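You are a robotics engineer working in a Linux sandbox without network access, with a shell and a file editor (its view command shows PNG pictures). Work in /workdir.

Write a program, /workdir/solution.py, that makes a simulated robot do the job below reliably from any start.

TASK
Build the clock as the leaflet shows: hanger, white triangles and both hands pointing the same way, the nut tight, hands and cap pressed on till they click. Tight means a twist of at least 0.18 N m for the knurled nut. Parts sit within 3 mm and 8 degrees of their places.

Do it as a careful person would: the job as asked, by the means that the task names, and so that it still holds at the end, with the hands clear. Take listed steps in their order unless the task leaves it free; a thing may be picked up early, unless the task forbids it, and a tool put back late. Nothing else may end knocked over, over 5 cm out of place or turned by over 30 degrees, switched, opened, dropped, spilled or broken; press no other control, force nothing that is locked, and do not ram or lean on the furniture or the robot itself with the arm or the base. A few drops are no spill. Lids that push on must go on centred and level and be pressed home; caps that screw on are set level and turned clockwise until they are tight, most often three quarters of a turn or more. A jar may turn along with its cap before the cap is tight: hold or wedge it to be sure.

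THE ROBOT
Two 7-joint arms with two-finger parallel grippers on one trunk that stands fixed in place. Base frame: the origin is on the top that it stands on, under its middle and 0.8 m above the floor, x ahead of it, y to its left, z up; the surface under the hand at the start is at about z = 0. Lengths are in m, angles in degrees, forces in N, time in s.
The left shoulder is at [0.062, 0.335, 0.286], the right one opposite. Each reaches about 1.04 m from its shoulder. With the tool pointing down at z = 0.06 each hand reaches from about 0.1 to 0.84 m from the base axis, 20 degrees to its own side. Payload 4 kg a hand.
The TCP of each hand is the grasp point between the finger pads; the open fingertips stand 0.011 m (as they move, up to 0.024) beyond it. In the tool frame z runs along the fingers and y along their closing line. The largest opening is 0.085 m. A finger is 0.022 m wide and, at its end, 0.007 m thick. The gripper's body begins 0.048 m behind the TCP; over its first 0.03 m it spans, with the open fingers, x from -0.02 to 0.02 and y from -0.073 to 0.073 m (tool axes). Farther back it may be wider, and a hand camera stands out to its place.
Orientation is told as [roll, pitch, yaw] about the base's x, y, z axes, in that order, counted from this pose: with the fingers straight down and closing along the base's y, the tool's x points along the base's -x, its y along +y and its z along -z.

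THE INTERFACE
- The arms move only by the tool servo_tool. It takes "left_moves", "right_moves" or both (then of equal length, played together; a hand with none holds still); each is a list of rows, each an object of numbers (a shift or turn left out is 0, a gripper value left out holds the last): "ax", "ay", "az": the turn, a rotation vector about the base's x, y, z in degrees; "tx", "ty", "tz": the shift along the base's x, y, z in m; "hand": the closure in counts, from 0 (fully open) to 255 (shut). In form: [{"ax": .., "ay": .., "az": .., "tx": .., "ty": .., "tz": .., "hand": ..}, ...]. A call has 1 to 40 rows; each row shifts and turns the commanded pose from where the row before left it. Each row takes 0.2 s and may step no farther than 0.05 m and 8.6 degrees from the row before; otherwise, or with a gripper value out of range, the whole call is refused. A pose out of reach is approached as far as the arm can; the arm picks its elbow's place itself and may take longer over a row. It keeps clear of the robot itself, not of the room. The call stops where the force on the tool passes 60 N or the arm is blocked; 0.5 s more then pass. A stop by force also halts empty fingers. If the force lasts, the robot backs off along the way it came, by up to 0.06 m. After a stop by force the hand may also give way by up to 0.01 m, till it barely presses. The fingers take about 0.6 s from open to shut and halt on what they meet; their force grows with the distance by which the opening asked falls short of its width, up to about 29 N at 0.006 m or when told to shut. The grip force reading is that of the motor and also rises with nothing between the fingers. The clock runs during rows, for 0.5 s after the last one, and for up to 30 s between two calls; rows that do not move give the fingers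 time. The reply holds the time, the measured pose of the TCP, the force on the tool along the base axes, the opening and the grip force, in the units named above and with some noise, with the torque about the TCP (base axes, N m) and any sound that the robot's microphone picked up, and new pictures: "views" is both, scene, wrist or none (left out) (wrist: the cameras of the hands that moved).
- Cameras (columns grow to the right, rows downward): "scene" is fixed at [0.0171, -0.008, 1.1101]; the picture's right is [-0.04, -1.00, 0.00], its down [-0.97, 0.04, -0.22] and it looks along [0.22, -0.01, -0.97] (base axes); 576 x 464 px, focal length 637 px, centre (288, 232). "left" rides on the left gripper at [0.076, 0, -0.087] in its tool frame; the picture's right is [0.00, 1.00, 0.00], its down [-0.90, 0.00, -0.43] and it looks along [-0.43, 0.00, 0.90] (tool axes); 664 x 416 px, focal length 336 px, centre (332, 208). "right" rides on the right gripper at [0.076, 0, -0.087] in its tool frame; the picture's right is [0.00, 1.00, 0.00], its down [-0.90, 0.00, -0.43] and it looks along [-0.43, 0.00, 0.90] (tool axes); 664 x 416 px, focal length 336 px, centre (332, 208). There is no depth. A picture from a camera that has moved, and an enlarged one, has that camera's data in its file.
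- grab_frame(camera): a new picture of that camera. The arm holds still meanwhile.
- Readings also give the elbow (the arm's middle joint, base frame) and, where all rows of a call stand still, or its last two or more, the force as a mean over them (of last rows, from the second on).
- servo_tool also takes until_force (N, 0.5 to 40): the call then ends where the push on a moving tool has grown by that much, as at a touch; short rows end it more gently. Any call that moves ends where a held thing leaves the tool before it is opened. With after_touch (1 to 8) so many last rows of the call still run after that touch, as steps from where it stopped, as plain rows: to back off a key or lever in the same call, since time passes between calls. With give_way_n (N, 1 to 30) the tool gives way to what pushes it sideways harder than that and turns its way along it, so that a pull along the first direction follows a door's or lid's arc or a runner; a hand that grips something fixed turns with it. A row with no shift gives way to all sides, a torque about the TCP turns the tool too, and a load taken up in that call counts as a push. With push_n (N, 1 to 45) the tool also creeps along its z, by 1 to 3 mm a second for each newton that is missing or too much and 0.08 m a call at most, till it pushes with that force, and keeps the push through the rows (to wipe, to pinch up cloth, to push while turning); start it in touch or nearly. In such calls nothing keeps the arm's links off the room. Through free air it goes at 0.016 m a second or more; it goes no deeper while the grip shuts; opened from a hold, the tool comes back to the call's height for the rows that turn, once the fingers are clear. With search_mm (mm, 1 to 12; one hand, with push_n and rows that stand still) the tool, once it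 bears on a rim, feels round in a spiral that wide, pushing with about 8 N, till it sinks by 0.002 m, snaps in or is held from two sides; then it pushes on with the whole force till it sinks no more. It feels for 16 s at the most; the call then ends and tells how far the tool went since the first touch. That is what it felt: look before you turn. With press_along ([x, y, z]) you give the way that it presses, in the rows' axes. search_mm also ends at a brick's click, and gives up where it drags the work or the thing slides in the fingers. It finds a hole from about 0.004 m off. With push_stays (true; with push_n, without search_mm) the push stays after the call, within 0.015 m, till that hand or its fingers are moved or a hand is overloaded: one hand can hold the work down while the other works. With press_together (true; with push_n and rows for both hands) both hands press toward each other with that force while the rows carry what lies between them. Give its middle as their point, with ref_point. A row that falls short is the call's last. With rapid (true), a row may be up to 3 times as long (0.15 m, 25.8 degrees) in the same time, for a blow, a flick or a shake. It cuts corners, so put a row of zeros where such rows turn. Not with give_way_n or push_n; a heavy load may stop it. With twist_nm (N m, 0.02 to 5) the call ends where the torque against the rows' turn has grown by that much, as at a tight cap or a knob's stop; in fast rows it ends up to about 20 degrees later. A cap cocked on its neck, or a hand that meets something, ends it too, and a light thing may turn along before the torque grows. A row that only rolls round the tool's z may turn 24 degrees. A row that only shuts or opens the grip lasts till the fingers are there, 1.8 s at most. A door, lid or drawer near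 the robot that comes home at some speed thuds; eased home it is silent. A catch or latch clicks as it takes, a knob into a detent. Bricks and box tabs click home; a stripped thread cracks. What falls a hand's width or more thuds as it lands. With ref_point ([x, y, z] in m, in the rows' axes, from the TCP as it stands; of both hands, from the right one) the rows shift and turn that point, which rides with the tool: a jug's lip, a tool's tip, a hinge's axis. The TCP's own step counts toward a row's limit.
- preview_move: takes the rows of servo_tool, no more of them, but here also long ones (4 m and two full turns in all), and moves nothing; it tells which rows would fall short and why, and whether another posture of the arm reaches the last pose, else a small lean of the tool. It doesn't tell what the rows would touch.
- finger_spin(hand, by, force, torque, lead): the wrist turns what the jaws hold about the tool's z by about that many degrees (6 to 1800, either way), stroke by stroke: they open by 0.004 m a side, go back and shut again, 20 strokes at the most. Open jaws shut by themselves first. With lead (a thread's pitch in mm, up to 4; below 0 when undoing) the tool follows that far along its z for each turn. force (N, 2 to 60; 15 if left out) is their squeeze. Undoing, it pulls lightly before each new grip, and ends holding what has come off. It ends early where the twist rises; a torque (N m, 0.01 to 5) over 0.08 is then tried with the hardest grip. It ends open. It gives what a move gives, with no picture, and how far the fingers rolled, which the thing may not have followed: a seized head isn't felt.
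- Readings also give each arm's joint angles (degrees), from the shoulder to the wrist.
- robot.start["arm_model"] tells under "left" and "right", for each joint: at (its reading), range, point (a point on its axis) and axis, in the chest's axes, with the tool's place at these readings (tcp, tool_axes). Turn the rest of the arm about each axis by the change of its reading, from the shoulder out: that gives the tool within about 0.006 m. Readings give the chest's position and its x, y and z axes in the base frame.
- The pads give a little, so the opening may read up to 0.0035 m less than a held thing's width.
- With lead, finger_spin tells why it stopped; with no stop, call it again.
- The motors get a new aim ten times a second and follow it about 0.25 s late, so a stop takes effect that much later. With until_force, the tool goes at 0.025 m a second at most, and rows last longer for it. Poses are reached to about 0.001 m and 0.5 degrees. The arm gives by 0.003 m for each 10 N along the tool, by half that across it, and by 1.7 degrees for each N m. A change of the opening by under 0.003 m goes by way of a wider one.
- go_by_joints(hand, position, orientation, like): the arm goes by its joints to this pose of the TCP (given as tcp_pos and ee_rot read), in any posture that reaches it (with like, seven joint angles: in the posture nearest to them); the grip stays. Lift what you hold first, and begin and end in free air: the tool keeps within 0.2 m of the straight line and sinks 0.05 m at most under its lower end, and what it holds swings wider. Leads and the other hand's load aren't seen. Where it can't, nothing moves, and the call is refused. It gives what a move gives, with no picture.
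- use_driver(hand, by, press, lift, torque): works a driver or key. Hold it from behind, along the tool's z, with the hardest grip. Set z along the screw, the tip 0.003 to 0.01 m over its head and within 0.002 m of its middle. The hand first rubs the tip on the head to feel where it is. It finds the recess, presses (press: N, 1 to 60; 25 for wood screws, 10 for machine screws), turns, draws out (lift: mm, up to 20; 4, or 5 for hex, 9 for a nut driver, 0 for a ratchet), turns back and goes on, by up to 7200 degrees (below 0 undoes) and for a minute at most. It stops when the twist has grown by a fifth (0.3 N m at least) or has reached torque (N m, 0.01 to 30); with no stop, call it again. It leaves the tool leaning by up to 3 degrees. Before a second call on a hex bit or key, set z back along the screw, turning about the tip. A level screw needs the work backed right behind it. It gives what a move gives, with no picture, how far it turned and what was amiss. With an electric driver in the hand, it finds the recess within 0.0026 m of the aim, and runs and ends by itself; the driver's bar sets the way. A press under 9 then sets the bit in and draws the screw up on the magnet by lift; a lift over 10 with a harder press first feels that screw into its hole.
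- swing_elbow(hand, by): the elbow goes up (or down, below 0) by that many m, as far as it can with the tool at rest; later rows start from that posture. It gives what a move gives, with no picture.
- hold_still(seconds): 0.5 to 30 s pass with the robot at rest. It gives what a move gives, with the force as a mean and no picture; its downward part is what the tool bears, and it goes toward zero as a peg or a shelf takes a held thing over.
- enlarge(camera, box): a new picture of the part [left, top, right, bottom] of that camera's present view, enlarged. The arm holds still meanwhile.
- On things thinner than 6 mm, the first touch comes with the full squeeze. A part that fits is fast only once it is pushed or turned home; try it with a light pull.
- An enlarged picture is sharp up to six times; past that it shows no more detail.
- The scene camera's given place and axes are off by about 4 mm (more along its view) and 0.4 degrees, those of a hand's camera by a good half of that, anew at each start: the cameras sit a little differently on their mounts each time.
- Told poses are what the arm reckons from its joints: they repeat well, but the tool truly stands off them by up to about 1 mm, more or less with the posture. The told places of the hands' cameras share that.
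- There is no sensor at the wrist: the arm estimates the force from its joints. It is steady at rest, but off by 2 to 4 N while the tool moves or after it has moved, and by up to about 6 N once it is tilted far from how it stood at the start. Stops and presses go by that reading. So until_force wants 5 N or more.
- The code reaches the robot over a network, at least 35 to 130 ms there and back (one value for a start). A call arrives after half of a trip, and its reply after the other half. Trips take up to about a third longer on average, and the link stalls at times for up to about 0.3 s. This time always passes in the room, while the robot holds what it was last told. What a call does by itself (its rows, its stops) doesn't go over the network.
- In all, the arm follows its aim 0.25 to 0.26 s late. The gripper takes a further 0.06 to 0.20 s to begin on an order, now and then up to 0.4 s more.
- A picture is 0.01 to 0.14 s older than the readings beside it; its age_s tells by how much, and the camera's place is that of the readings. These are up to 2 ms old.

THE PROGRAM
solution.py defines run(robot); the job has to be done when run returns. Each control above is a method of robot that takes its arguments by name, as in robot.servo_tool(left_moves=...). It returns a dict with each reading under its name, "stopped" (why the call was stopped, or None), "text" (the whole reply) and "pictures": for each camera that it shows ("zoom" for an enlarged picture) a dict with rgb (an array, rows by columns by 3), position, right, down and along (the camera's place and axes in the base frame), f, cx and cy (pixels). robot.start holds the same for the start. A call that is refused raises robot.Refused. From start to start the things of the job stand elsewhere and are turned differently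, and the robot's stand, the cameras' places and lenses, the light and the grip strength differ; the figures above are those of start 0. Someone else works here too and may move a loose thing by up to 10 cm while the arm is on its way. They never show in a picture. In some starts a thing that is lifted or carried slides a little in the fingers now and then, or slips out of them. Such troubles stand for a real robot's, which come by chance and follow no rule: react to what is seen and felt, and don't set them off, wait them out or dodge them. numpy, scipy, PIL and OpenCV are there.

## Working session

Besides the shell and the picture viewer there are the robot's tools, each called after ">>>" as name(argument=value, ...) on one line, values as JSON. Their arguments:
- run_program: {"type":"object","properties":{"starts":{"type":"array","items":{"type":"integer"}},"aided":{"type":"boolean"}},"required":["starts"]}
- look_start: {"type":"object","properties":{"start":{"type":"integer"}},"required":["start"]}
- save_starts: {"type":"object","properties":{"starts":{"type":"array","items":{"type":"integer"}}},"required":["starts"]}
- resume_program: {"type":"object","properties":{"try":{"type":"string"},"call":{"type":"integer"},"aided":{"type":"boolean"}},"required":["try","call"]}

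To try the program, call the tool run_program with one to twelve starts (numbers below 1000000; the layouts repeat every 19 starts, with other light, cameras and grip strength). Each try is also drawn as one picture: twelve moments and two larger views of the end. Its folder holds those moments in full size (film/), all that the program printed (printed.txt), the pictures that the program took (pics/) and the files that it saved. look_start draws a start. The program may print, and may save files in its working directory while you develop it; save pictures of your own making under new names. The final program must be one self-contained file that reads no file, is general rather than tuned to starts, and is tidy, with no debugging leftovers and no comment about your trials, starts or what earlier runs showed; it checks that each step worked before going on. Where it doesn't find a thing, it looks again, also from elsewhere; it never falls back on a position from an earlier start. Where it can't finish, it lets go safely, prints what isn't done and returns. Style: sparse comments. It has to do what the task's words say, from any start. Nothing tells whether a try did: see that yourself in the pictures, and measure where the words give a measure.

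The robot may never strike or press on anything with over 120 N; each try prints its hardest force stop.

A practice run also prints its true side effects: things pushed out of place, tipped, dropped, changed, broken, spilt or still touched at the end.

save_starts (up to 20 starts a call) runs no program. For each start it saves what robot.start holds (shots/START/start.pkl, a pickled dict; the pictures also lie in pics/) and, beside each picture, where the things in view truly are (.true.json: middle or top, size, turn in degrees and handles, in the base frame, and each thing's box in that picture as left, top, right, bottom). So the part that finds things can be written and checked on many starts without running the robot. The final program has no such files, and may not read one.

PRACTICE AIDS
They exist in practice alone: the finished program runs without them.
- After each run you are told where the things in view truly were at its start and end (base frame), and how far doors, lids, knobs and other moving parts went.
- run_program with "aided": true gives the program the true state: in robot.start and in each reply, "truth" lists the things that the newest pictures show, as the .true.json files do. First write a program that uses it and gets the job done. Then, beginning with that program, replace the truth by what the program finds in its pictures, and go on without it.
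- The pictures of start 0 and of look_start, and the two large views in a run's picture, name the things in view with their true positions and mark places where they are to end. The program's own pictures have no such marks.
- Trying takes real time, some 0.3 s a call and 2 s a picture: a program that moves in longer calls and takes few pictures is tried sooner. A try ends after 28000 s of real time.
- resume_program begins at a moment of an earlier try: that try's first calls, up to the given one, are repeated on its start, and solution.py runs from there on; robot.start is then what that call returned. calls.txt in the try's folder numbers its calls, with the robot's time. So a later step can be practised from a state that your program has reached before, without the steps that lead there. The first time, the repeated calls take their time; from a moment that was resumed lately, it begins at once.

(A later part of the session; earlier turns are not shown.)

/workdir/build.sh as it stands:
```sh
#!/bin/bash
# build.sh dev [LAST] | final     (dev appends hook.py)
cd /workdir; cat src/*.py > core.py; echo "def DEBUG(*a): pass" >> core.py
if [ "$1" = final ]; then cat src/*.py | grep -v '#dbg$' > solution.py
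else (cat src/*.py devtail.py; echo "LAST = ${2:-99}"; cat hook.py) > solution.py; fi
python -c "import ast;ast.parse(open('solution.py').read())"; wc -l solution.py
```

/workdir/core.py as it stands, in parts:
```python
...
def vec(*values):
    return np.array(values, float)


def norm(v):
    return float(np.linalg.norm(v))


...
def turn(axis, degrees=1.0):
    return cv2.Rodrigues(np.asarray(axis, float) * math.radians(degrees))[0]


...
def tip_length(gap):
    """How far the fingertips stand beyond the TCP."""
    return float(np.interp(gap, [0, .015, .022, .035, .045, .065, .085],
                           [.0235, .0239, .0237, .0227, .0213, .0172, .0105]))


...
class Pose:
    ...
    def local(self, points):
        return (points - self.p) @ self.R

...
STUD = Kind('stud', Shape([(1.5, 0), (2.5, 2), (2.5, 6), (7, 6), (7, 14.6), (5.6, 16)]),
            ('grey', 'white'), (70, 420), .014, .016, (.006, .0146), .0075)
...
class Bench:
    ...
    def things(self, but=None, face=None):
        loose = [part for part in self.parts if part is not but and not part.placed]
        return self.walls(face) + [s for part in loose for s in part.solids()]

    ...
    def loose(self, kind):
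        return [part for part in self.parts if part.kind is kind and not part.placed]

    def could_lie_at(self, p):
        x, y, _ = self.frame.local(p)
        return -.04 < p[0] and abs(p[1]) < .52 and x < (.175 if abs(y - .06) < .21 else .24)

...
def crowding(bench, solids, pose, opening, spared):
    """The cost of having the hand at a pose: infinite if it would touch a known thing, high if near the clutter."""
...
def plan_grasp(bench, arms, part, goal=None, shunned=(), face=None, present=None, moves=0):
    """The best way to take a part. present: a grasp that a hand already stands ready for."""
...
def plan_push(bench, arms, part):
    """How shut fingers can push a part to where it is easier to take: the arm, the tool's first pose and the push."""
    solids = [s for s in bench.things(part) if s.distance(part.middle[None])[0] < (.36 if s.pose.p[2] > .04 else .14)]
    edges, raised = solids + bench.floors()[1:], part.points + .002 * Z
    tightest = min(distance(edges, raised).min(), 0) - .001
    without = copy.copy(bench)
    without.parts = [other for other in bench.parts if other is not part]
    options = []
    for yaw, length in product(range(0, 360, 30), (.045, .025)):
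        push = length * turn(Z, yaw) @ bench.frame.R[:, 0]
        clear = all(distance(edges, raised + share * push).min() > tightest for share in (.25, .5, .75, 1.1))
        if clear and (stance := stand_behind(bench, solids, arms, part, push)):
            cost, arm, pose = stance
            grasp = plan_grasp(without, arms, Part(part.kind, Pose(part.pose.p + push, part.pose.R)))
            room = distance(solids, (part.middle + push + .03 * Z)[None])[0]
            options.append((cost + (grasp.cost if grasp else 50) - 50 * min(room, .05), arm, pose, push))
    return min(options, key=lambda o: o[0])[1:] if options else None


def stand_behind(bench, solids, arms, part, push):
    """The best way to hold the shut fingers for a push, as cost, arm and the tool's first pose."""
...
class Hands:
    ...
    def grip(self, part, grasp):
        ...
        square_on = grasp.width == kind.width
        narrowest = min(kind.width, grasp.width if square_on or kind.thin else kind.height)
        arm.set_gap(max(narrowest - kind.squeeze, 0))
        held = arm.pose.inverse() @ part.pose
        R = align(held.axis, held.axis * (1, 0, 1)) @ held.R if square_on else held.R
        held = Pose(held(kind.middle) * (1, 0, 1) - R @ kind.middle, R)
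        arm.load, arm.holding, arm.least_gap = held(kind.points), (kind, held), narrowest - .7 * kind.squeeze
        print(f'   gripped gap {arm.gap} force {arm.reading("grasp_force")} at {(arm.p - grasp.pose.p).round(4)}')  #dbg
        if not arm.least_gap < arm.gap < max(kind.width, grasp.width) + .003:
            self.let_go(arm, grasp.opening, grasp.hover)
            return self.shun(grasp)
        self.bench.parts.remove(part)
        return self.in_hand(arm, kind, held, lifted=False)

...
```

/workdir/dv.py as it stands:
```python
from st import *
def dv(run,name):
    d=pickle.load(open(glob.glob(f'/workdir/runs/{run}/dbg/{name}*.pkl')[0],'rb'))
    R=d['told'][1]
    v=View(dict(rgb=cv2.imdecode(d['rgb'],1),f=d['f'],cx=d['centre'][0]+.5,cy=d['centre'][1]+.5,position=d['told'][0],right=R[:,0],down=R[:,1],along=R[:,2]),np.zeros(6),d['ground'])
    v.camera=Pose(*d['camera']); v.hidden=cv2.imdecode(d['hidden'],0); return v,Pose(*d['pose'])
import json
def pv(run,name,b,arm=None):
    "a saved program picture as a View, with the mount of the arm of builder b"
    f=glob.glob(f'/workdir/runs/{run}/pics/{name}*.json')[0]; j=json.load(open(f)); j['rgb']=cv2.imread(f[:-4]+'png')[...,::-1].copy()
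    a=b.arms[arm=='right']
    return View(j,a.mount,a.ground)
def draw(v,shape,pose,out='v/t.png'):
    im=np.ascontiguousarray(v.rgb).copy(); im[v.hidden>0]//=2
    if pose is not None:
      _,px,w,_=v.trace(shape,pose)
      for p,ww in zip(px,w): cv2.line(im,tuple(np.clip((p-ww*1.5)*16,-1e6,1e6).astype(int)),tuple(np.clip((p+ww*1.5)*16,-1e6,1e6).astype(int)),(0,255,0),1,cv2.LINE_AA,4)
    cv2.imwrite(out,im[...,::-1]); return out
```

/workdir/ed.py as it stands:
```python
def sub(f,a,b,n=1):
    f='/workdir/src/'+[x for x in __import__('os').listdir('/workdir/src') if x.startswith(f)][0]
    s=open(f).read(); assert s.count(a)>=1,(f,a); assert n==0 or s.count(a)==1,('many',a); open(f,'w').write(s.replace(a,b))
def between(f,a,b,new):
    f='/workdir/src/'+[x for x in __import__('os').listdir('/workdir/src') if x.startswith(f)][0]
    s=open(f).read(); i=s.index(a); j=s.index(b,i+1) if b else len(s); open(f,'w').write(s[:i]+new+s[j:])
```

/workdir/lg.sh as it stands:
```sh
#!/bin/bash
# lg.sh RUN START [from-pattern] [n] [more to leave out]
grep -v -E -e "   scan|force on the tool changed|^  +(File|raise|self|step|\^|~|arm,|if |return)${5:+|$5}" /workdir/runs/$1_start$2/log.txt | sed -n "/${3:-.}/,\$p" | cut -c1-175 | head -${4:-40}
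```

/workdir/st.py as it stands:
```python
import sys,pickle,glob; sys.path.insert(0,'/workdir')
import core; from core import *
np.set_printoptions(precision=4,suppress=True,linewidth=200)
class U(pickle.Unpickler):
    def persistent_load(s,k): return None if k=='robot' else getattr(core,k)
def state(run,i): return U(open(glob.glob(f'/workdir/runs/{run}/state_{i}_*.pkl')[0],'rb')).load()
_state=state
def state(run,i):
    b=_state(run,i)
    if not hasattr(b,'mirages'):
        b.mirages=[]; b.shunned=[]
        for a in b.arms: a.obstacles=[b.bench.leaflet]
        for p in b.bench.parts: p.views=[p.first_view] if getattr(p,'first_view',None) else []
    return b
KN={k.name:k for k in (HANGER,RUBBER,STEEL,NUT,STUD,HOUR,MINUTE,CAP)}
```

```bash
cd /workdir && cat src/f_job.py | sed -n 1,330p
```

```text
# ---------------------------------------------------------------- the job

SEATS = {HANGER: MOVEMENT_TOP, RUBBER: .055, STEEL: FACE_TOP, NUT: .074, HOUR: .0772, MINUTE: .088, CAP: .0985}
TIGHT_SPOTS = {STUD: FACE_TOP, HOUR: HOUR_SHAFT_TOP, MINUTE: SHAFT_TOP, CAP: SHAFT_TOP}
FLAT, CLICKING = (HANGER, RUBBER, STEEL), (HOUR, MINUTE, CAP)
NUT_TWIST, ENOUGH_TWIST, PRESS = .3, .21, 16
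NUDGES = [(0, 0), (1, 0), (-1, 0), (0, 1), (0, -1), (1.8, 0), (-1.8, 0), (1, 1.3), (-1, -1.3), (-1, 1.3), (1, -1.3)]


def evened(shifts, across):
    """Gives both hands the same shift along the line between them, so that their squeeze stays as it is."""
    common = np.mean([shift @ across for shift in shifts.values()])
    return {arm: shift + across * (common - shift @ across) for arm, shift in shifts.items()}


class Builder(Hands):
    def __init__(self, robot):
        super().__init__(robot)
        self.shaft = {}
        self.target = MOVEMENT

    def steps(self):
        return [('finding the parts', self.survey),
                ('hanger', lambda: self.stack(HANGER)),
                ('rubber washer', lambda: self.stack(RUBBER)),
                ('clearing round the movement', self.clear_the_way),
                ('face', self.fit_face),
                ('steel washer', lambda: self.stack(STEEL)),
                ('knurled nut', lambda: self.stack(NUT)),
                ('tightening the nut', self.tighten),
                ('squaring the face', self.square_face),
                *((f'stud {i + 1}', lambda hole=hole: self.plug(hole)) for i, hole in enumerate(STUD_HOLES)),
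                ('hour hand', lambda: self.stack(HOUR)),
                ('minute hand', lambda: self.stack(MINUTE)),
                ('cap', lambda: self.stack(CAP)),
                ('last check', self.inspect)]

    # getting to know the bench

    def survey(self):
        self.link.move_together({arm: (at_height(arm.p, max(arm.p[2], .36)), arm.R) for arm in self.arms})
        for arm in self.arms:
            self.use(arm)
            self.bench = self.bench or Bench(self.find_movement(arm))
            self.calibrate(arm, self.bench.frame)
            if arm is self.arms[0]:
                self.bench = Bench(self.shaft[arm])
            arm.obstacles = [self.bench.leaflet]
            for x, yaw, lean in ((.17, 0, 8), (.39, 180, 0)):
                if self.perch(arm, vec(x, .19 * arm.side, .335), [yaw], lean):
                    self.bench.clutter.carve(self.scan(arm, LOOSE), self.bench.board)
        for part in self.bench.parts: print('  part', part.kind.name, part.pose.p.round(4), round(part.pose.tilt), round(part.support, 2))  #dbg

    def find_movement(self, arm):
        for x, y, yaw in ((.37, 0, 180), (.37, .15, 180), (.37, -.12, 180), (.27, .1, 0), (.3, -.1, 0)):
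            if not self.perch(arm, vec(x, y, .335), [yaw]):
                continue
            view = self.look(arm)
            for p in sorted(blobs(view, ['dark'], (1200, 5500), (.04, .1), MOVEMENT_TOP), key=lambda p: abs(p[1])):
                close = self.look(arm, p, .11)
                spins = [Pose(p, turn(Z, a)) for a in range(0, 360, 6)]
                fit = refine([close], MOVEMENT, sweep(close, MOVEMENT, spins, .02, .001)[0][1], (9, 9, 9, .3, .3, 5))
                print(f'   movement {p.round(3)} {fit.pose.p.round(3)} s{fit.support:.2f}')  #dbg
                if fit.support > .55 and fit.gain > 25:
                    return Pose(at_height(fit.pose.p, 0), fit.pose.upright().R)
        raise Failed('the movement is nowhere to be seen')

    def calibrate(self, arm, frame):
        """Learns how the camera sits on the hand, from views of the movement from opposite sides and from above."""
        top = frame @ Pose(MOVEMENT_TOP * Z)
        views, poses = [], []
        for turned in (0, 25, -25):
            for back, yaw in ((.07, 180), (0, 180), (0, 0)):
                R = frame.R @ tool(yaw + turned)
                p = top.p + .105 * Z - back * R[:, 0]
                if self.travel(arm, p, R):
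                    self.link.call('hold_still', seconds=1)
                    at_rest = arm.pose
                    view = self.look(arm, top(vec(.008, 0, .012)), .078)
                    arm.brackets.append(at_rest.inverse() @ view.told)
                    fit = refine([view], MOVEMENT, sweep(view, MOVEMENT, [top], .014)[0][1], (12, 12, 12, .3, .3, 5))
                    if fit.support > .5:
                        views.append(view)
                        poses.append(fit.pose)
            if len(views) >= 3:
                arm.mount, top = calibrate(views, MOVEMENT, poses)
                self.shaft[arm] = Pose(at_height(top.p, 0), top.R)
                print('  mount', (arm.mount * [1e3, 1e3, 1e3, 1, 1, 1]).round(2), top.p.round(4), round(top.yaw, 2), [(b.p * 1e3).round(1) for b in arm.brackets])  #dbg
                return
        raise Failed(f'the {arm.name} camera cannot make out the movement')

    def clear_the_way(self):
        """Moves the loose parts that the face would put out of reach."""
        home = self.bench.seat(FACE_BOTTOM)
        for stand in self.stands(home.p)[:2]:
            self.scan_from(stand, LOOSE)
        for _ in range(12):
            covered = next((part for part in self.bench.parts if not part.placed and part.kind in LOOSE
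                            and not self.stays_in_reach(part, home)), None)
            if covered is None:
                return
            self.move_aside(covered)

    def stays_in_reach(self, part, face):
        beside = block(face, 0, 0, .072, .105, -1, 1, True).distance(part.middle[None])[0]
        if not .012 < beside < .06:
            return beside > .012
        now, later = (plan_grasp(self.bench, self.arms, part, face=pose) for pose in (self.bench.face, face))
        return now is None or later is not None and later.cost < now.cost + 2

    # putting parts in their places

    def stack(self, kind):
        """Puts a part over the shaft."""
        if kind in (HOUR, MINUTE):
            self.check_studs()
        self.install(kind, self.bench.seat(SEATS[kind]), lambda arm: self.see_shaft(arm) @ Pose(SEATS[kind] * Z))
        if kind in (HOUR, MINUTE):
            self.target = shaft_above(SEATS[kind] + kind.height, hub=True)

    def see_shaft(self, arm):
        """Finds the shaft near where it was, or else farther off."""
        top, bare = self.shaft[arm] @ Pose(MOVEMENT_TOP * Z), self.target is MOVEMENT
        for radius in (.008, .025):
            view = self.look(arm, top.p + (.025 if bare else .04) * Z, (.059 if bare else .024) + 2 * radius)
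            near = top
            for within in (radius, radius / 4):
                near = sweep(view, self.target, [near], within, .0003)[0][1]
            starts = [Pose(near.p + .0004 * vec(*nudge, 0), near.R) for nudge in NUDGES[:5]]
            fit = max((refine([view], self.target, start, (3, 3, .1, 0, 0, 2 * bare), (.6, .4, .25, .2))
                       for start in starts), key=lambda f: f.gain)
            print(f'   shaft {((fit.pose.p - top.p) * 1e3).round(2)} yaw {fit.pose.yaw:.2f} s{fit.support:.2f}')  #dbg
            DEBUG('shaft', view, self.target, fit)  #dbg
            if fit.support > .46:
                self.move_shaft(arm, fit.pose)
                break
        return self.shaft[arm]

    def move_shaft(self, arm, top):
        """The movement has play in its cradle and the board can slide, so the newest sight of the shaft holds."""
        change = Pose(at_height(top.p, 0), top.R) @ self.shaft[arm].inverse()
        self.shaft = {a: change @ pose for a, pose in self.shaft.items()}
        self.bench.frame = Pose(change(self.bench.frame.p), self.bench.frame.R)

    def plug(self, hole):
        def sight(arm):
            guess = self.bench.face @ Pose(hole)
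            return self.see_hole(arm, self.bench.face, hole) or guess

        self.install(STUD, self.bench.face @ Pose(hole), sight)

    def install(self, kind, goal, sight):
        for _ in range(7):
            try:
                arm, held = self.fetch(kind, goal)
                spin = self.best_spin(arm, kind, held, goal)
                place = goal @ spin @ held.inverse()
                above = place.p + (SHAFT_TOP + .014 - goal.p[2]) * Z
                aside = place.R @ vec(-.05, .03 * bool(kind.length), 0)
                if not any(self.travel(arm, above + share * aside, place.R) for share in (1, .5)):
                    self.set_down(arm, kind, held)
                    continue
                goal = sight(arm)
                self.link.sounds.clear()
                if self.insert(arm, kind, held, goal @ spin) and self.confirm(arm, kind, goal):
                    return
            except Slipped:
                self.recover(kind)
                if kind in CLICKING:
                    self.check_studs()
        raise Failed(f'the {kind.name} would not go into its place')

    def best_spin(self, arm, kind, held, goal):
        """How a round part is best turned about its axis for putting it in."""
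        solids, options = self.bench.things(), []
        for spin in range(0, 360, 360 if kind.length else 15):
            spin = Pose(0 * Z, turn(Z, spin))
            place = goal @ spin @ held.inverse()
            cost = sum(effort(arm, place.p + d, place.R)[0] for d in (0 * Z, .05 * Z - .05 * place.R[:, 0]))
            cost += min(5, crowding(self.bench, solids, Pose(place.p + .005 * Z, place.R), kind.width + .008, goal.p))
            if kind is NUT:
                cost += abs(wrap(place.yaw - self.first_stroke(arm))) / 20
            options.append((cost, spin))
        return min(options, key=lambda o: o[0])[1]

    def insert(self, arm, kind, held, goal):
        """Lowers the held part and lets go; if it catches, tries again a little to one side.
        False if it had to be set down instead."""
        entry = TIGHT_SPOTS.get(kind, BUSH_TOP)
        for tries, nudge in enumerate(NUDGES):
            held = self.in_hand(arm, kind, held)
            place = goal @ held.inverse()
            tips = held.local(tip_length(kind.width) * Z)
            corner = tips[2] - .011 * abs(held.axis[0]) - .014 * abs(held.axis[1])
            if (angle(-place.axis, Z) > 16 or abs(tips[0]) > .012 or tips[2] > kind.grip[1] + .001
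                    or (corner if kind is STUD else tips[2]) < kind.tips - .004):
                break
            p = place.p + place.R @ vec(*nudge, 0) / 1000
            if not tries:
                self.line_up(arm, kind, Pose(p, place.R), goal)
            self.check_grip(arm)
            lowest = p[2] + max(0, -tips[2]) * (kind in (HANGER, STEEL))
            threaded = creep({arm: Pose(p + (entry + .0015 - goal.p[2]) * Z, place.R)})
            if threaded:
                off = arm.p - p  #dbg
                threaded = arm.stir_down(np.clip(corner - .0018, .003, .005) if kind is STUD else .005, .0008)
                print(f'   stir from {(off[:2] * 1e3).round(2)} to {(arm.p - p + goal.p - entry * Z)[2] * 1e3:.1f} F {arm.force} gap {arm.gap} corner {corner * 1e3:.1f} {threaded}')  #dbg
                if threaded and kind in (HOUR, MINUTE):
                    self.point(arm, kind, held, goal)
                if kind not in (STUD, CAP):
                    way = arm.aim[2] - lowest
                    arm.touch_down(-(way + .002) * Z, expected=way - .0015)
            short = arm.p[2] - lowest
            print(f'   insert {nudge} short {short * 1e3:.1f} rise {(lowest - p[2]) * 1e3:.1f} off {((arm.p - p)[:2] * 1e3).round(2)} F {arm.force} gap {arm.gap} {self.link.sounds}')  #dbg
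            down = threaded if kind is STUD else short < .0025  # a push on a stud would tip the clock
            if kind in (HOUR, MINUTE) and (down or self.clicked(kind)):
                self.press_on(arm, kind, p[2])
            elif down and kind is NUT and angle(-place.axis, Z) < 3:
                self.spin_nut(arm, 360)
            hung = kind in FLAT and short + goal.p[2] < BUSH_TOP + .005 and tries >= (kind is not RUBBER) * 2
            if down or hung or self.clicked(kind) or arm.gap < arm.least_gap:
                self.let_go(arm, kind.width + .009, at_height(arm.aim, .15))
                return True
            arm.line(at_height(arm.aim, p[2] + entry + .009 - goal.p[2]), step=.001 if kind is STUD else .01)
        hole = (arm.pose @ held).p
        if kind in FLAT and tries and hole[2] < SHAFT_TOP - .003:
            self.let_go(arm, kind.width + .009, at_height(arm.aim, .15))
            return True
        arm.line(at_height(arm.aim, max(arm.aim[2], place.p[2] + SHAFT_TOP + .014 - goal.p[2])))
        self.set_down(arm, kind, held)
        return False

    def line_up(self, arm, kind, place, goal):
        """Brings the part over its place; a stud goes in from outside if the minute hand is in its way."""
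        blades = [s for part in self.bench.parts if part.placed and part.kind is MINUTE for s in part.solids()]
        aside = .016 * self.bench.frame.R[:, 0] * (distance(blades, at_height(goal.p, SEATS[MINUTE])[None])[0] < .007)
        arm.line(at_height(place.p + aside * (kind is STUD), arm.aim[2]), place.R)
        arm.trim()
        if kind is STUD and norm(aside):
            arm.line(at_height(arm.aim, place.p[2] + FACE_TOP + .003 - goal.p[2]), step=.01)
            arm.shift(-aside, step=.005)
        elif TIGHT_SPOTS.get(kind, BUSH_TOP) < SHAFT_TOP and kind is not STUD:
            creep({arm: Pose(place.p + (SHAFT_TOP + .008 - goal.p[2]) * Z, place.R)}, steps=[0])

    def point(self, arm, kind, held, goal):
        """Turns a clock hand on the shaft to point the right way, while it still can: once clicked it is fixed."""
        for _ in range(3):
            held = self.in_hand(arm, kind, held, lifted=False)
            hand = arm.pose @ held
            error = wrap(goal.yaw - hand.yaw)
            print(f'   pointing off by {error:.1f}')  #dbg
            if abs(error) < 1.5:
                return
            arm.line(hand.p + turn(Z, error) @ (arm.aim - hand.p), turn(Z, error) @ arm.aim_R)

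    def clicked(self, kind):
        return kind in CLICKING and any('snap' in sound or 'click' in sound for sound in self.link.sounds)

    def press_on(self, arm, kind, seat):
        """Presses until the part clicks. The push stays: a clock that is lifted and dropped throws its studs."""
        level = min(arm.p[2], seat)
        arm.trim()
        for depth in (.0015, .003, .0045):
            arm.line(at_height(arm.aim, level - depth), step=.001)
            print(f'   press {depth} at {(arm.p[2] - seat) * 1e3:.1f} F {arm.force} {self.link.sounds}')  #dbg
            if self.clicked(kind):
                return

    def press_home(self, arm, kind, pose):
        """Presses with the fingertips on top of a part that is on the shaft, then eases off."""
        gap = .0075 * (kind is not CAP)
        arm.set_gap(gap)
        R = align(arm.aim_R[:, 2], -Z) @ arm.aim_R
        top = pose.p + (kind.height + tip_length(gap)) * Z
        if self.travel(arm, at_height(top, .16), R):
            creep({arm: Pose(top + .005 * Z, R)}, steps=(.012, .005, 0))
            free = arm.force[2]
            for depth in np.arange(.001, .0111, .002):
                arm.line(at_height(arm.aim, top[2] - depth), step=.001)
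                print(f'   home {depth:.3f} at {(arm.p[2] - top[2]) * 1e3:.1f} F {arm.force} {self.link.sounds}')  #dbg
                if arm.force[2] - free > PRESS or kind is not CAP and self.clicked(kind):
                    break
            arm.shift((depth + .005) * Z, step=.001)
        arm.line(at_height(arm.aim, .15))
        arm.set_gap(kind.width + .015)

    def seated(self, arm, kind, goal):
        """Looks whether the part lies level and fully down in its place; if so, gives its pose."""
        view = self.look(arm, goal(kind.bulk), .05 + .7 * kind.length)
        fits, spin, play = {}, 4 * bool(kind.length), .9 if kind.thin else .5
        turns = range(-40, 41, 2) if kind in (HOUR, MINUTE) else range(-2 * spin, 2 * spin + 1, 2)
        for lift in (0, .004, .008, .012, .02) + (-.0015, -.003) * (kind is NUT):
            poses = [Pose(goal.p + lift * Z, goal.R @ turn(Z, a)) for a in turns]
            fits[lift] = refine([view], kind.shape, sweep(view, kind.shape, poses, play / 1000, .0003)[0][1],
                                (play, play, .3, .3, .3, spin), (1, .8, .6, .4, .25, .25))
        lift = max(fits, key=lambda lift: fits[lift].support + .08 * (lift <= 0))
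        fit = fits[lift]
        off, askew = goal.local(fit.pose.p), wrap(fit.pose.yaw - goal.yaw)
        print(f'  seated {kind.name} off {(off * 1e3).round(1)} yaw {askew:.1f} tilt {fit.pose.tilt:.1f}', np.round([f.support for f in fits.values()], 2))  #dbg
        DEBUG('seated', view, kind.shape, fit)  #dbg
        down = lift <= .004 * (kind in (STEEL, STUD, CAP))
        if down and fit.support > .4 and norm(off[:2]) < .003 and (kind is not HANGER or abs(askew) < 6):
            return fits[min(lift, 0)].pose

    def look_down_on(self, arm, kind, goal):
        """Sees whether a part is seated, if need be from a second side."""
        above = at_height(goal(kind.bulk), max(goal.p[2] + .075, .145))
        arm.line(above + .012 * arm.aim_R[:, 0] * (1, 1, 0))
        if pose := self.seated(arm, kind, goal):
            return pose
        R = arm.aim_R
        if self.perch(arm, above + .01 * Z, heading(-R[:, 0]) + vec(90, -90)):
            pose = self.seated(arm, kind, goal)
            if not pose:
                self.travel(arm, above, R)
        return pose

    def tamp(self, arm, kind, goal):
        """Works a flat part that hangs on the bush down, with a fingertip on either side of the shaft."""
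        arm.set_gap(.0115)
        R = align(arm.aim_R[:, 2], -Z) @ arm.aim_R
        over = at_height(goal.p, BUSH_TOP + kind.height + .003 + tip_length(.0115))
        way = BUSH_TOP + .003 - goal.p[2]
        if self.travel(arm, at_height(over, .16), R):
            for radius in (.0014, .0007, .002):
                creep({arm: Pose(over, R)}, steps=(.012, .006, .003, 0))
                arm.stir_down(.007, radius)
                arm.touch_down(at_height(arm.aim, over[2] - way - .001) - arm.aim, 8)
                print(f'   tamp {radius} short {(arm.p[2] - over[2] + way) * 1e3:.1f} F {arm.force}')  #dbg
```

```bash
cd /workdir && cat src/f_job.py | sed -n 330,660p
```

```text
                print(f'   tamp {radius} short {(arm.p[2] - over[2] + way) * 1e3:.1f} F {arm.force}')  #dbg
                if arm.p[2] < over[2] - way + .003:
                    break
        arm.line(at_height(arm.aim, .15))
        arm.set_gap(kind.width + .015)

    def confirm(self, arm, kind, goal):
        pose = self.look_down_on(arm, kind, goal)
        if not pose and kind in FLAT:
            self.tamp(arm, kind, goal)
            pose = self.look_down_on(arm, kind, goal)
        if self.clicked(kind):
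            pose = pose or goal
        if pose and (kind is CAP or kind in CLICKING and not self.clicked(kind)):
            self.press_home(arm, kind, pose)
            if not self.clicked(kind):
                print(f'the {kind.name} is pressed home, but no click was heard')
            pose = self.look_down_on(arm, kind, goal) or (pose if self.clicked(kind) else None)
        if pose:
            self.note(Part(kind, pose, placed=True))
            return True
        view = self.look(arm, goal(kind.middle) + .008 * Z, .07 + kind.length)
        fit = self.recognise(view, kind, goal(kind.middle) + .008 * Z, .025)
        part = Part(kind, fit.pose, fit.support, views=[view])
        print(f'  lies at {fit.pose.p.round(4)} t{fit.pose.tilt:.0f} s{fit.support:.2f}')  #dbg
        if fit.support > .5 and self.bench.could_rest(part):
            part.placed = kind is NUT and self.bench.on_shaft(part.middle) and part.pose.p[2] < BUSH_TOP
            self.note(part)
        return part.placed

    def check_studs(self):
        """Puts back any stud that has jumped out of its hole."""
        bench = self.bench
        for _ in range(4):
            arm = self.use(min(self.arms, key=lambda arm: arm.parked))
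            arm.set_gap(.085)
            self.see_face(arm)
            empty = STUD_HOLES
            for yaws in ((35, -35, 145, 215), (90, -90), (180, 0)):
                if empty and self.perch(arm, at_height(bench.frame.p, .19), bench.frame.yaw + vec(*yaws)):
                    empty = [hole for hole in empty if not self.seated(arm, STUD, bench.face @ Pose(hole))]
            if not empty:
                return
            for hole in empty:
                bench.parts = [part for part in bench.parts if norm(part.pose.p - bench.face(hole)) > .01]
            for hole in empty:
                self.plug(hole)
        raise Failed('a stud will not stay in its hole')

    def inspect(self):
        self.check_studs()
        pointing = {part.kind.name: part.pose for part in self.bench.parts if part.kind.length}
        for name, pose in (pointing | {'face': self.bench.face}).items():
            if abs(error := wrap(pose.yaw - self.bench.frame.yaw)) > 8:
                raise Failed(f'the {name} points {error:.0f} degrees off')

    # the face

    def see_face(self, arm):
        """Finds the face from above, first near where it was and then farther off."""
        bench = self.bench
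        for height, span, radius, spins in ((.24, .19, .015, range(-18, 19, 3)), (.36, .5, .13, range(0, 360, 6))):
            if not self.perch(arm, at_height(bench.face.p, height), bench.frame.yaw + vec(0, 180, 25, 155)):
                continue
            view = self.look(arm, bench.face.p, span)
            levels = [bench.face.p[2]] if radius < .1 else (FACE_BOTTOM, BOARD_TOP)
            fits = []
            for z in levels:
                poses = [Pose(at_height(bench.face.p, z), turn(Z, bench.face.yaw + a)) for a in spins]
                fits += [refine([view], FACE, pose, (5, 5, .2, .1, .1, 4), (3, 2, 1.5, 1, .6, .5))
                         for _, pose in sweep(view, FACE, poses, radius, .001 + radius / 80)[:3]]
            fit = max(fits, key=lambda f: f.gain)
            print(f'  face {fit.pose.p.round(4)} yaw {fit.pose.yaw:.2f} s{fit.support:.2f}')  #dbg
            DEBUG('face', view, FACE, fit)  #dbg
            if fit.support > .6:
                bench.face = fit.pose.upright()
                if self.target is not MOVEMENT and norm((bench.face.p - self.shaft[arm].p)[:2]) > .004:
                    self.move_shaft(arm, Pose(bench.face.p, self.shaft[arm].R))
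                return bench.face
        raise Failed('the face is nowhere to be seen')

    def clasp_pose(self, arm, face, out=0.0):
        """The half-open fingers as a V round one end of the face."""
        low = max(face.p[2] - .007, BOARD_TOP + .001) + tip_length(.04)
        return Pose(at_height(face(vec(0, arm.side * (.112 + out), 0)), low), face.R @ tool(-90 * arm.side))

    def see_hole(self, arm, face, hole):
        """The pose of one of the face's stud holes, or None if it isn't near where it should be."""
        guess, patch = face @ Pose(hole), face_patch(hole)
        view = self.look(arm, guess.p + .006 * Z, .055)
        near = refine([view], patch, sweep(view, patch, [guess], .008, .0004)[0][1], (2, 2, .1, 0, 0, .5))
        fit = refine([view], HOLE, near.pose, (1, 1, .1, 0, 0, 0), (.5, .4, .3, .2))
        print(f'   hole {arm.name} {((near.pose.p - guess.p) * 1e3).round(2)} s{near.support:.2f} {((fit.pose.p - near.pose.p) * 1e3).round(2)} s{fit.support:.2f}')  #dbg
        DEBUG('hole', view, patch, Fit(fit.pose, fit.support))  #dbg
        return None if near.support < .45 else fit.pose if fit.support > .6 else near.pose

    def fit_face(self):
        bench = self.bench
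        for _ in range(4):
            face = self.see_face(self.use(self.arms[0]))
            home = bench.seat(FACE_BOTTOM)
            if norm(face.p - home.p) < .003 and abs(wrap(face.yaw - home.yaw)) < 15:
                self.target = shaft_above(.075)
                return
            if self.clasp(face):
                self.carry_face(face)
        raise Failed('the face would not go onto the shaft')

    def clasp(self, face):
        for arm in self.arms:
            arm.set_gap(.04)
            wide = self.clasp_pose(arm, face, .009)
            if not self.travel(arm, at_height(wide.p, .14), wide.R):
                raise Failed('the face lies where the two hands cannot clasp it')
        ends = {arm: self.see_hole(arm, face, .088 * arm.side * Y) for arm in self.arms}
        if not all(ends.values()):
            return False
        own = {arm: Pose(face.p + (end.p - face(.088 * arm.side * Y)) * (1, 1, 0), face.R) for arm, end in ends.items()}
        creep({arm: self.clasp_pose(arm, own[arm], .009) for arm in own}, steps=(.022, 0))
        before = {arm: arm.force for arm in own}
        for squeeze in (.003, .004, .005, .006):
            poses = {arm: self.clasp_pose(arm, own[arm], -squeeze) for arm in own}
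            self.link.move_together({arm: (pose.p, pose.R) for arm, pose in poses.items()}, .003)
            force = np.mean([arm.side * (arm.force - before[arm]) @ face.R[:, 1] for arm in own])
            print(f'   squeeze {squeeze} {force:.1f}', [arm.force - before[arm] for arm in own])  #dbg
            if force > 8:
                break
        return True

    def move_face(self, face, to):
        """Takes the clasped face from one pose to another, turning it in small steps."""
        swing = wrap(to.yaw - face.yaw)
        stops = [Pose(face.p + t * (to.p - face.p), turn(Z, t * swing) @ face.R)
                 for t in np.linspace(0, 1, math.ceil(abs(swing) / 8) + 2)]
        for before, stop in zip(stops, stops[1:]):
            change = stop @ before.inverse()
            self.link.move_together({arm: (change(arm.aim), change.R @ arm.aim_R) for arm in self.arms}, .02)
        return to

    def unclasp(self):
        outward = {arm: arm.aim + .014 * arm.aim_R[:, 0] for arm in self.arms}
        self.link.move_together({arm: (p, arm.aim_R) for arm, p in outward.items()}, .004)
        self.link.move_together({arm: (at_height(p, .16), arm.aim_R) for arm, p in outward.items()})

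    def carry_face(self, face):
        arms, grip_z = self.arms, np.mean([arm.p[2] for arm in self.arms]) - face.p[2]
        home = self.bench.seat(SHAFT_TOP + .009)
        for stop in (Pose(at_height(face.p, home.p[2]), face.R), home):
            face = self.move_face(face, stop)
        across, shifts = home.R[:, 1], {}
        for arm in arms:
            end = self.see_hole(arm, face, .088 * arm.side * Y) or face @ Pose(.088 * arm.side * Y)
            shifts[arm] = (self.shaft[arm].p + .088 * arm.side * across - end.p) * (1, 1, 0)
        print('   shifts', [(s * 1e3).round(2) for s in shifts.values()])  #dbg
        self.lower_face({arm: arm.p + shift for arm, shift in evened(shifts, across).items()}, across, grip_z)
        self.unclasp()
        self.bench.face = Pose(at_height(home.p, FACE_BOTTOM), home.R)

    def lower_face(self, places, across, grip_z):
        """places: where the hands must be, seen from above, for the face's hole to be over the shaft."""
        def heights(z):
            return {arm: (at_height(arm.aim, z + grip_z), arm.aim_R) for arm in self.arms}

        levels = (SHAFT_TOP + .004, BUSH_TOP + .008, BUSH_TOP + .005, BUSH_TOP + .0015)
        for tries, nudge in enumerate(NUDGES):
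            for z in levels[2 * bool(tries):]:
                errors = {arm: p + vec(*nudge, 0) / 1000 - arm.p for arm, p in places.items()}
                aims = {arm: at_height(arm.aim + .85 * e, z + grip_z) for arm, e in evened(errors, across).items()}
                self.link.move_together({arm: (p, arm.aim_R) for arm, p in aims.items()}, .01)
            for _ in range(2):
                self.link.move_together(heights(FACE_BOTTOM - .002), until_force=6)
                short = np.mean([arm.p[2] for arm in self.arms]) - grip_z - FACE_BOTTOM
                print(f'   lower {nudge} short {short * 1e3:.1f}', [arm.force for arm in self.arms])  #dbg
                if short < .002:
                    return
                if abs(short + FACE_BOTTOM - BUSH_TOP) < .003:
                    break
            self.link.move_together(heights(BUSH_TOP + .008))

    # the nut

    def first_stroke(self, arm):
        """The tool's yaw from which a stroke swings the camera round the side that faces away from the other arm."""
        return self.bench.frame.yaw + (100 if arm.side > 0 else 20)

    def spin_nut(self, arm, by, force=15, twist=NUT_TWIST):
        """Gives the twist at which the nut stalled, or 0 if it still turns."""
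        reply = self.link.call('finger_spin', hand=arm.name, by=by, force=force, torque=twist, lead=1)
        print('   spin', re.findall(r'fingers rolled.*', reply['text'], re.S), arm.p, round(arm.pose.yaw), self.link.sounds[-2:])  #dbg
        arm.sync()
        why = reply['stopped'] or ''
        return twist if 'torque asked' in why else max(map(float, re.findall(r'(\d\.\d+) N m', why)), default=0)

    def brace_pose(self, arm, lean, out, yaw):
        """The open fingers as a V round one end of the face, leaning away from the shaft."""
        face = Pose(at_height(self.shaft[arm].p, FACE_BOTTOM), turn(Z, yaw))
        R = face.R @ tool(-90 * arm.side, -lean)
        corner = face(vec(0, arm.side * (.0918 - .007 * math.tan(math.radians(lean)) + out), -.007))
        return Pose(corner - R @ vec(-.011, 0, tip_length(.07)), R)

    def brace(self, arm, lean):
        """Takes the face as it lies and turns it a little past its place, for the nut will drag it back."""
        arm.set_gap(.07)
        wide, snug = (self.brace_pose(arm, lean, out, self.bench.face.yaw) for out in (.014, -.0015))
        if not (self.travel(arm, wide.p + .075 * Z, wide.R) and arm.line(wide.p) and arm.line(snug.p, step=.002)):
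            raise Failed('the face cannot be held')
        ahead = self.brace_pose(arm, lean, -.0015, self.bench.frame.yaw + 2)
        arm.line(ahead.p, ahead.R, .002)

    def unbrace(self, arm):
        arm.shift(.012 * arm.side * self.bench.face.R[:, 1], step=.004)
        arm.shift(.075 * Z)

    def see_nut(self, arm, nut):
        """From straight above the shaft; the nut's height shows because the camera looks at a slant."""
        foot = self.see_shaft(arm).p
        view = self.look(arm, at_height(foot, nut.middle[2]), .05)
        heights = [Pose(at_height(foot, z)) for z in np.arange(.064, .0791, .001)]
        fit = max((refine([view], NUT.shape, pose, (.5, .5, 2, .2, .2, 0))
                   for _, pose in sweep(view, NUT.shape, heights, .001, .0004)[:3]), key=lambda f: f.gain)
        print(f'   nut {fit.pose.p.round(4)} s{fit.support:.2f}')  #dbg
        DEBUG('nut', view, NUT.shape, fit)  #dbg
        if fit.support > .4:
            nut.pose = fit.pose

    def reach_nut(self, arm, nut):
        arm.set_gap(.036)
        R = tool(self.first_stroke(arm) - 180)
        if not self.travel(arm, at_height(self.shaft[arm].p, .15), R):
            raise Failed('the nut is out of reach')
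        self.see_nut(arm, nut)
        level = nut.pose.p[2] + .002 + tip_length(NUT.width)
        creep({arm: Pose(at_height(self.shaft[arm].p, level), R)}, steps=(.012, .004, 0))

    def choose_holder(self):
        """The farther the holding hand leans away, the more room the other has for its strokes."""
        options = []
        for arm in self.arms:
            for lean in (33, 28, 23, 18, 13):
                pose = self.brace_pose(arm, lean, 0, self.bench.frame.yaw)
                options += [(strain + (33 - lean) / 4 - .5 * arm.parked, arm, lean)
                            for strain, _ in arm.postures(pose.p, pose.R)]
        if not options:
            raise Failed('no hand can hold the face')
        return min(options, key=lambda o: o[0])[1:]

    def screw_down(self, arm):
        """Turns the nut until it stalls and a second try with the hardest grip bears that out.
        Gives the twist, or 0 if it never stalled or the hand strayed off it."""
        stalls, place = [], arm.p
        for _ in range(7):
            twist = self.spin_nut(arm, 1800)
            if norm((arm.p - place)[:2]) > .005 or arm.p[2] > place[2] + .005:
                return 0
            if twist >= ENOUGH_TWIST:
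                stalls.append(twist)
                if len(stalls) > 1 or self.spin_nut(arm, 40, 60, ENOUGH_TWIST):
                    break
            place = at_height(place, max(place[2] - .002, FACE_TOP + .004 + tip_length(NUT.width)))
            if arm.p[2] > place[2] + .001:
                arm.line(at_height(arm.aim, place[2]), step=.003)
        return max(stalls, default=0)

    def tighten(self):
        """One hand keeps the face from turning along while the other spins the nut."""
        nut = next(part for part in self.bench.parts if part.kind is NUT)
        holder, lean = self.choose_holder()
        print('  holder', holder.name, lean)  #dbg
        for _ in range(3):
            arm = self.use(self.other(holder))
            self.see_face(arm)
            self.reach_nut(arm, nut)
            arm.set_gap(NUT.width - NUT.squeeze)
            self.brace(holder, lean)
            twist = self.screw_down(arm)
            self.unbrace(holder)
            arm.line(at_height(arm.aim, .15))
            self.see_nut(arm, nut)
            if twist and nut.pose.p[2] < FACE_TOP + .005:
                print(f'the nut is tight at about {twist} N m')
                return
        raise Failed('the nut would not go tight')

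    def square_face(self):
        """Turns the face back with both hands if the nut has dragged it along."""
        for allowed in (3, 3.5, 4.5, 6):
            face = self.see_face(self.use(self.nearest_arm(self.bench.face.p)))
            error = wrap(face.yaw - self.bench.frame.yaw)
            if abs(error + .7) < allowed:
                return
            if self.clasp(face):
                self.move_face(face, Pose(face.p, turn(Z, -error - np.sign(error)) @ face.R))
                self.unclasp()
        raise Failed('the face will not point the right way')

    def stand_clear(self):
        """Puts down whatever is still held and takes both hands away."""
        for arm in self.arms:
            arm.sync()
            if not arm.parked and arm.p[2] < .16:
                if not len(arm.load):
                    arm.set_gap(arm.gap + .012)
                arm.line(at_height(arm.p, .16))
        for arm in self.arms:
            with suppress(Failed):
                if len(arm.load):
                    self.set_down(arm, *arm.holding)
            with suppress(Failed):
                self.park(arm)


def run(robot):
    builder = Builder(robot)
    steps = builder.steps()
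    for done, (name, step) in enumerate(steps):
        try:
            step()
        except Exception as failure:
            print(f'{failure}; not done:', ', '.join(name for name, _ in steps[done:]))
            break
        print('done:', name)
    builder.stand_clear()
```

```bash
cd /workdir && python - <<'E'
from ed import *
sub('e_hands',"""        if not arm.least_gap < arm.gap < max(kind.width, grasp.width) + .003:
""","""        least = arm.least_gap if square_on or kind.thin else narrowest - .002  # less is a pinch on the rim
        if not least < arm.gap < max(kind.width, grasp.width) + .003:
""")
sub('d_bench',"""        if clear and (stance := stand_behind(bench, solids, arms, part, push)):""",
"""        if clear and bench.could_lie_at(part.middle + 2 * push) and (
                stance := stand_behind(bench, solids, arms, part, push)):""")
E
./build.sh dev 4; cat > t_push3.py <<'E'
from dv import *
import time
b=state('040_start140',3)
st=min(b.bench.loose(STUD),key=lambda p:norm(p.middle-vec(.339,.111,.017)))
b.bench.parts=[p for p in b.bench.parts if p is st or norm(p.middle-st.middle)>.12 or p.placed]
def showp(pl):
    if not pl: print('  no push'); return
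    arm,pose,push=pl
    print('  push',arm.name,push,'axis',pose.axis.round(2),'x',pose.R[:,0].round(2),'tip',b.bench.frame.local(pose(tip_length(0)*Z)),'crowd',[round(crowding(b.bench,b.bench.things(st),Pose(pose.p+s*push,pose.R),0,st.middle),1) for s in (0,.5,1.15)])
    old=st.pose
    for s in (.5,1):
        st.pose=Pose(old.p+s*push,old.R); g=plan_grasp(b.bench,b.arms,st)
        print('  then',s,g and (round(g.cost,1),g.pose.axis.round(2),g.width))
    st.pose=old
for p,yaw in (((.3592,.1092,.0158),10),((.3697,.1073,.016),10),((.3697,.1073,.016),160)):
    R=turn(Z,yaw)@turn(Y,90); st.pose=Pose(vec(*p),R)
    g=plan_grasp(b.bench,b.arms,st); print(p,yaw,g and (round(g.cost,1),g.width))
    t=time.time(); showp(plan_push(b.bench,b.arms,st)); print(time.time()-t)
E
python t_push3.py; ./lg.sh 040 151 'DONE rubber' 40
```

```text
2482 solution.py
(0.3592, 0.1092, 0.0158) 10 (np.float64(18.5), np.float64(0.017406406460551003))
  push right [ 0.025  0.    -0.   ] axis [ 0.43 -0.25 -0.87] x [0.5  0.87 0.  ] tip [0.0082 0.0795 0.0141] crowd [np.float64(0.7), np.float64(0.7), np.float64(13.7)]
  then 0.5 (np.float64(27.7), array([ 0.,  0., -1.]), np.float64(0.016334166645409237))
  then 1 (np.float64(12.9), array([-0.03,  0.19, -0.98]), 0.014)
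6.812754154205322
(0.3697, 0.1073, 0.016) 10 (np.float64(26.0), np.float64(0.016334166645409237))
  push right [ 0.025  0.    -0.   ] axis [ 0.62 -0.21 -0.75] x [0.49 0.85 0.17] tip [0.0198 0.0783 0.0171] crowd [np.float64(2.2), np.float64(2.2), np.float64(2.2)]
  then 0.5 (np.float64(11.0), array([-0.03,  0.19, -0.98]), 0.014)
  then 1 (np.float64(9.6), array([-0.03,  0.19, -0.98]), 0.014)
9.931268215179443
(0.3697, 0.1073, 0.016) 160 None
  push right [ 0.045  0.    -0.   ] axis [ 0.62 -0.21 -0.75] x [0.49 0.85 0.17] tip [0.0031 0.0797 0.0171] crowd [np.float64(1.2), np.float64(1.2), inf]
  then 0.5 (np.float64(31.6), array([ 0.,  0., -1.]), np.float64(0.017292428440852985))
  then 1 (np.float64(11.3), array([ 0.07,  0.18, -0.98]), 0.014)
8.118778228759766
DONE rubber washer 230.9 462 cpu 29
  examine stud [ 0.3446 -0.0292  0.009 ]
   spot stud [ 0.343 -0.031  0.009] s0.94 t0
  push stud [ 0.343 -0.031  0.009] ('right', array([ 0.3584, -0.0255,  0.0353]), array([ 0.2588, -0.0002, -0.9659]), array([-0.045,  0.   ,  0.   ]))
   pushed [-0.0436 -0.0001  0.0011] [ 1.9 -0.2  3.8]
  grasp stud right cost 2.5 direct True slant 0 yaw 90 open 0.027 p [ 0.3034 -0.025   0.0404]
   spot stud [ 0.3084 -0.032   0.0159] s0.81 t90
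  grasp stud right cost 17.6 direct False slant 0 yaw 112 open 0.03 p [ 0.298  -0.0274  0.0348]
   alone [ 0.3081 -0.0321  0.0159] s0.84 t90 both [ 0.3083 -0.0324  0.0149] s0.79/0.78 t89 base 13
   spot stud [ 0.3081 -0.0319  0.0159] s0.78 t89
   gripped gap 0.0168 force 28.0 at [ 0.0006 -0.     -0.0002]
   hand stud was [-7.9  6.9 18.6] now [-8.5  8.5 18.6] steady z18.0 s0.75 free z17.6 s0.82 turn 1.2 gap 0.0168
   hand stud was [-8.5  8.5 18.6] now [-8.6  8.5 18.6] steady z18.2 s0.73 free z17.6 s0.77 turn 1.2 gap 0.0168
   hand stud was [-8.6  8.5 18.6] now [-8.6  8.5 18.6] steady z18.4 s0.73 free z18.3 s0.80 turn 1.1 gap 0.0168
  set down stud [0.2622 0.0457 0.015 ] tilt 90 short -0.0008
DONE clearing round the movement 344.8 687 cpu 82
```

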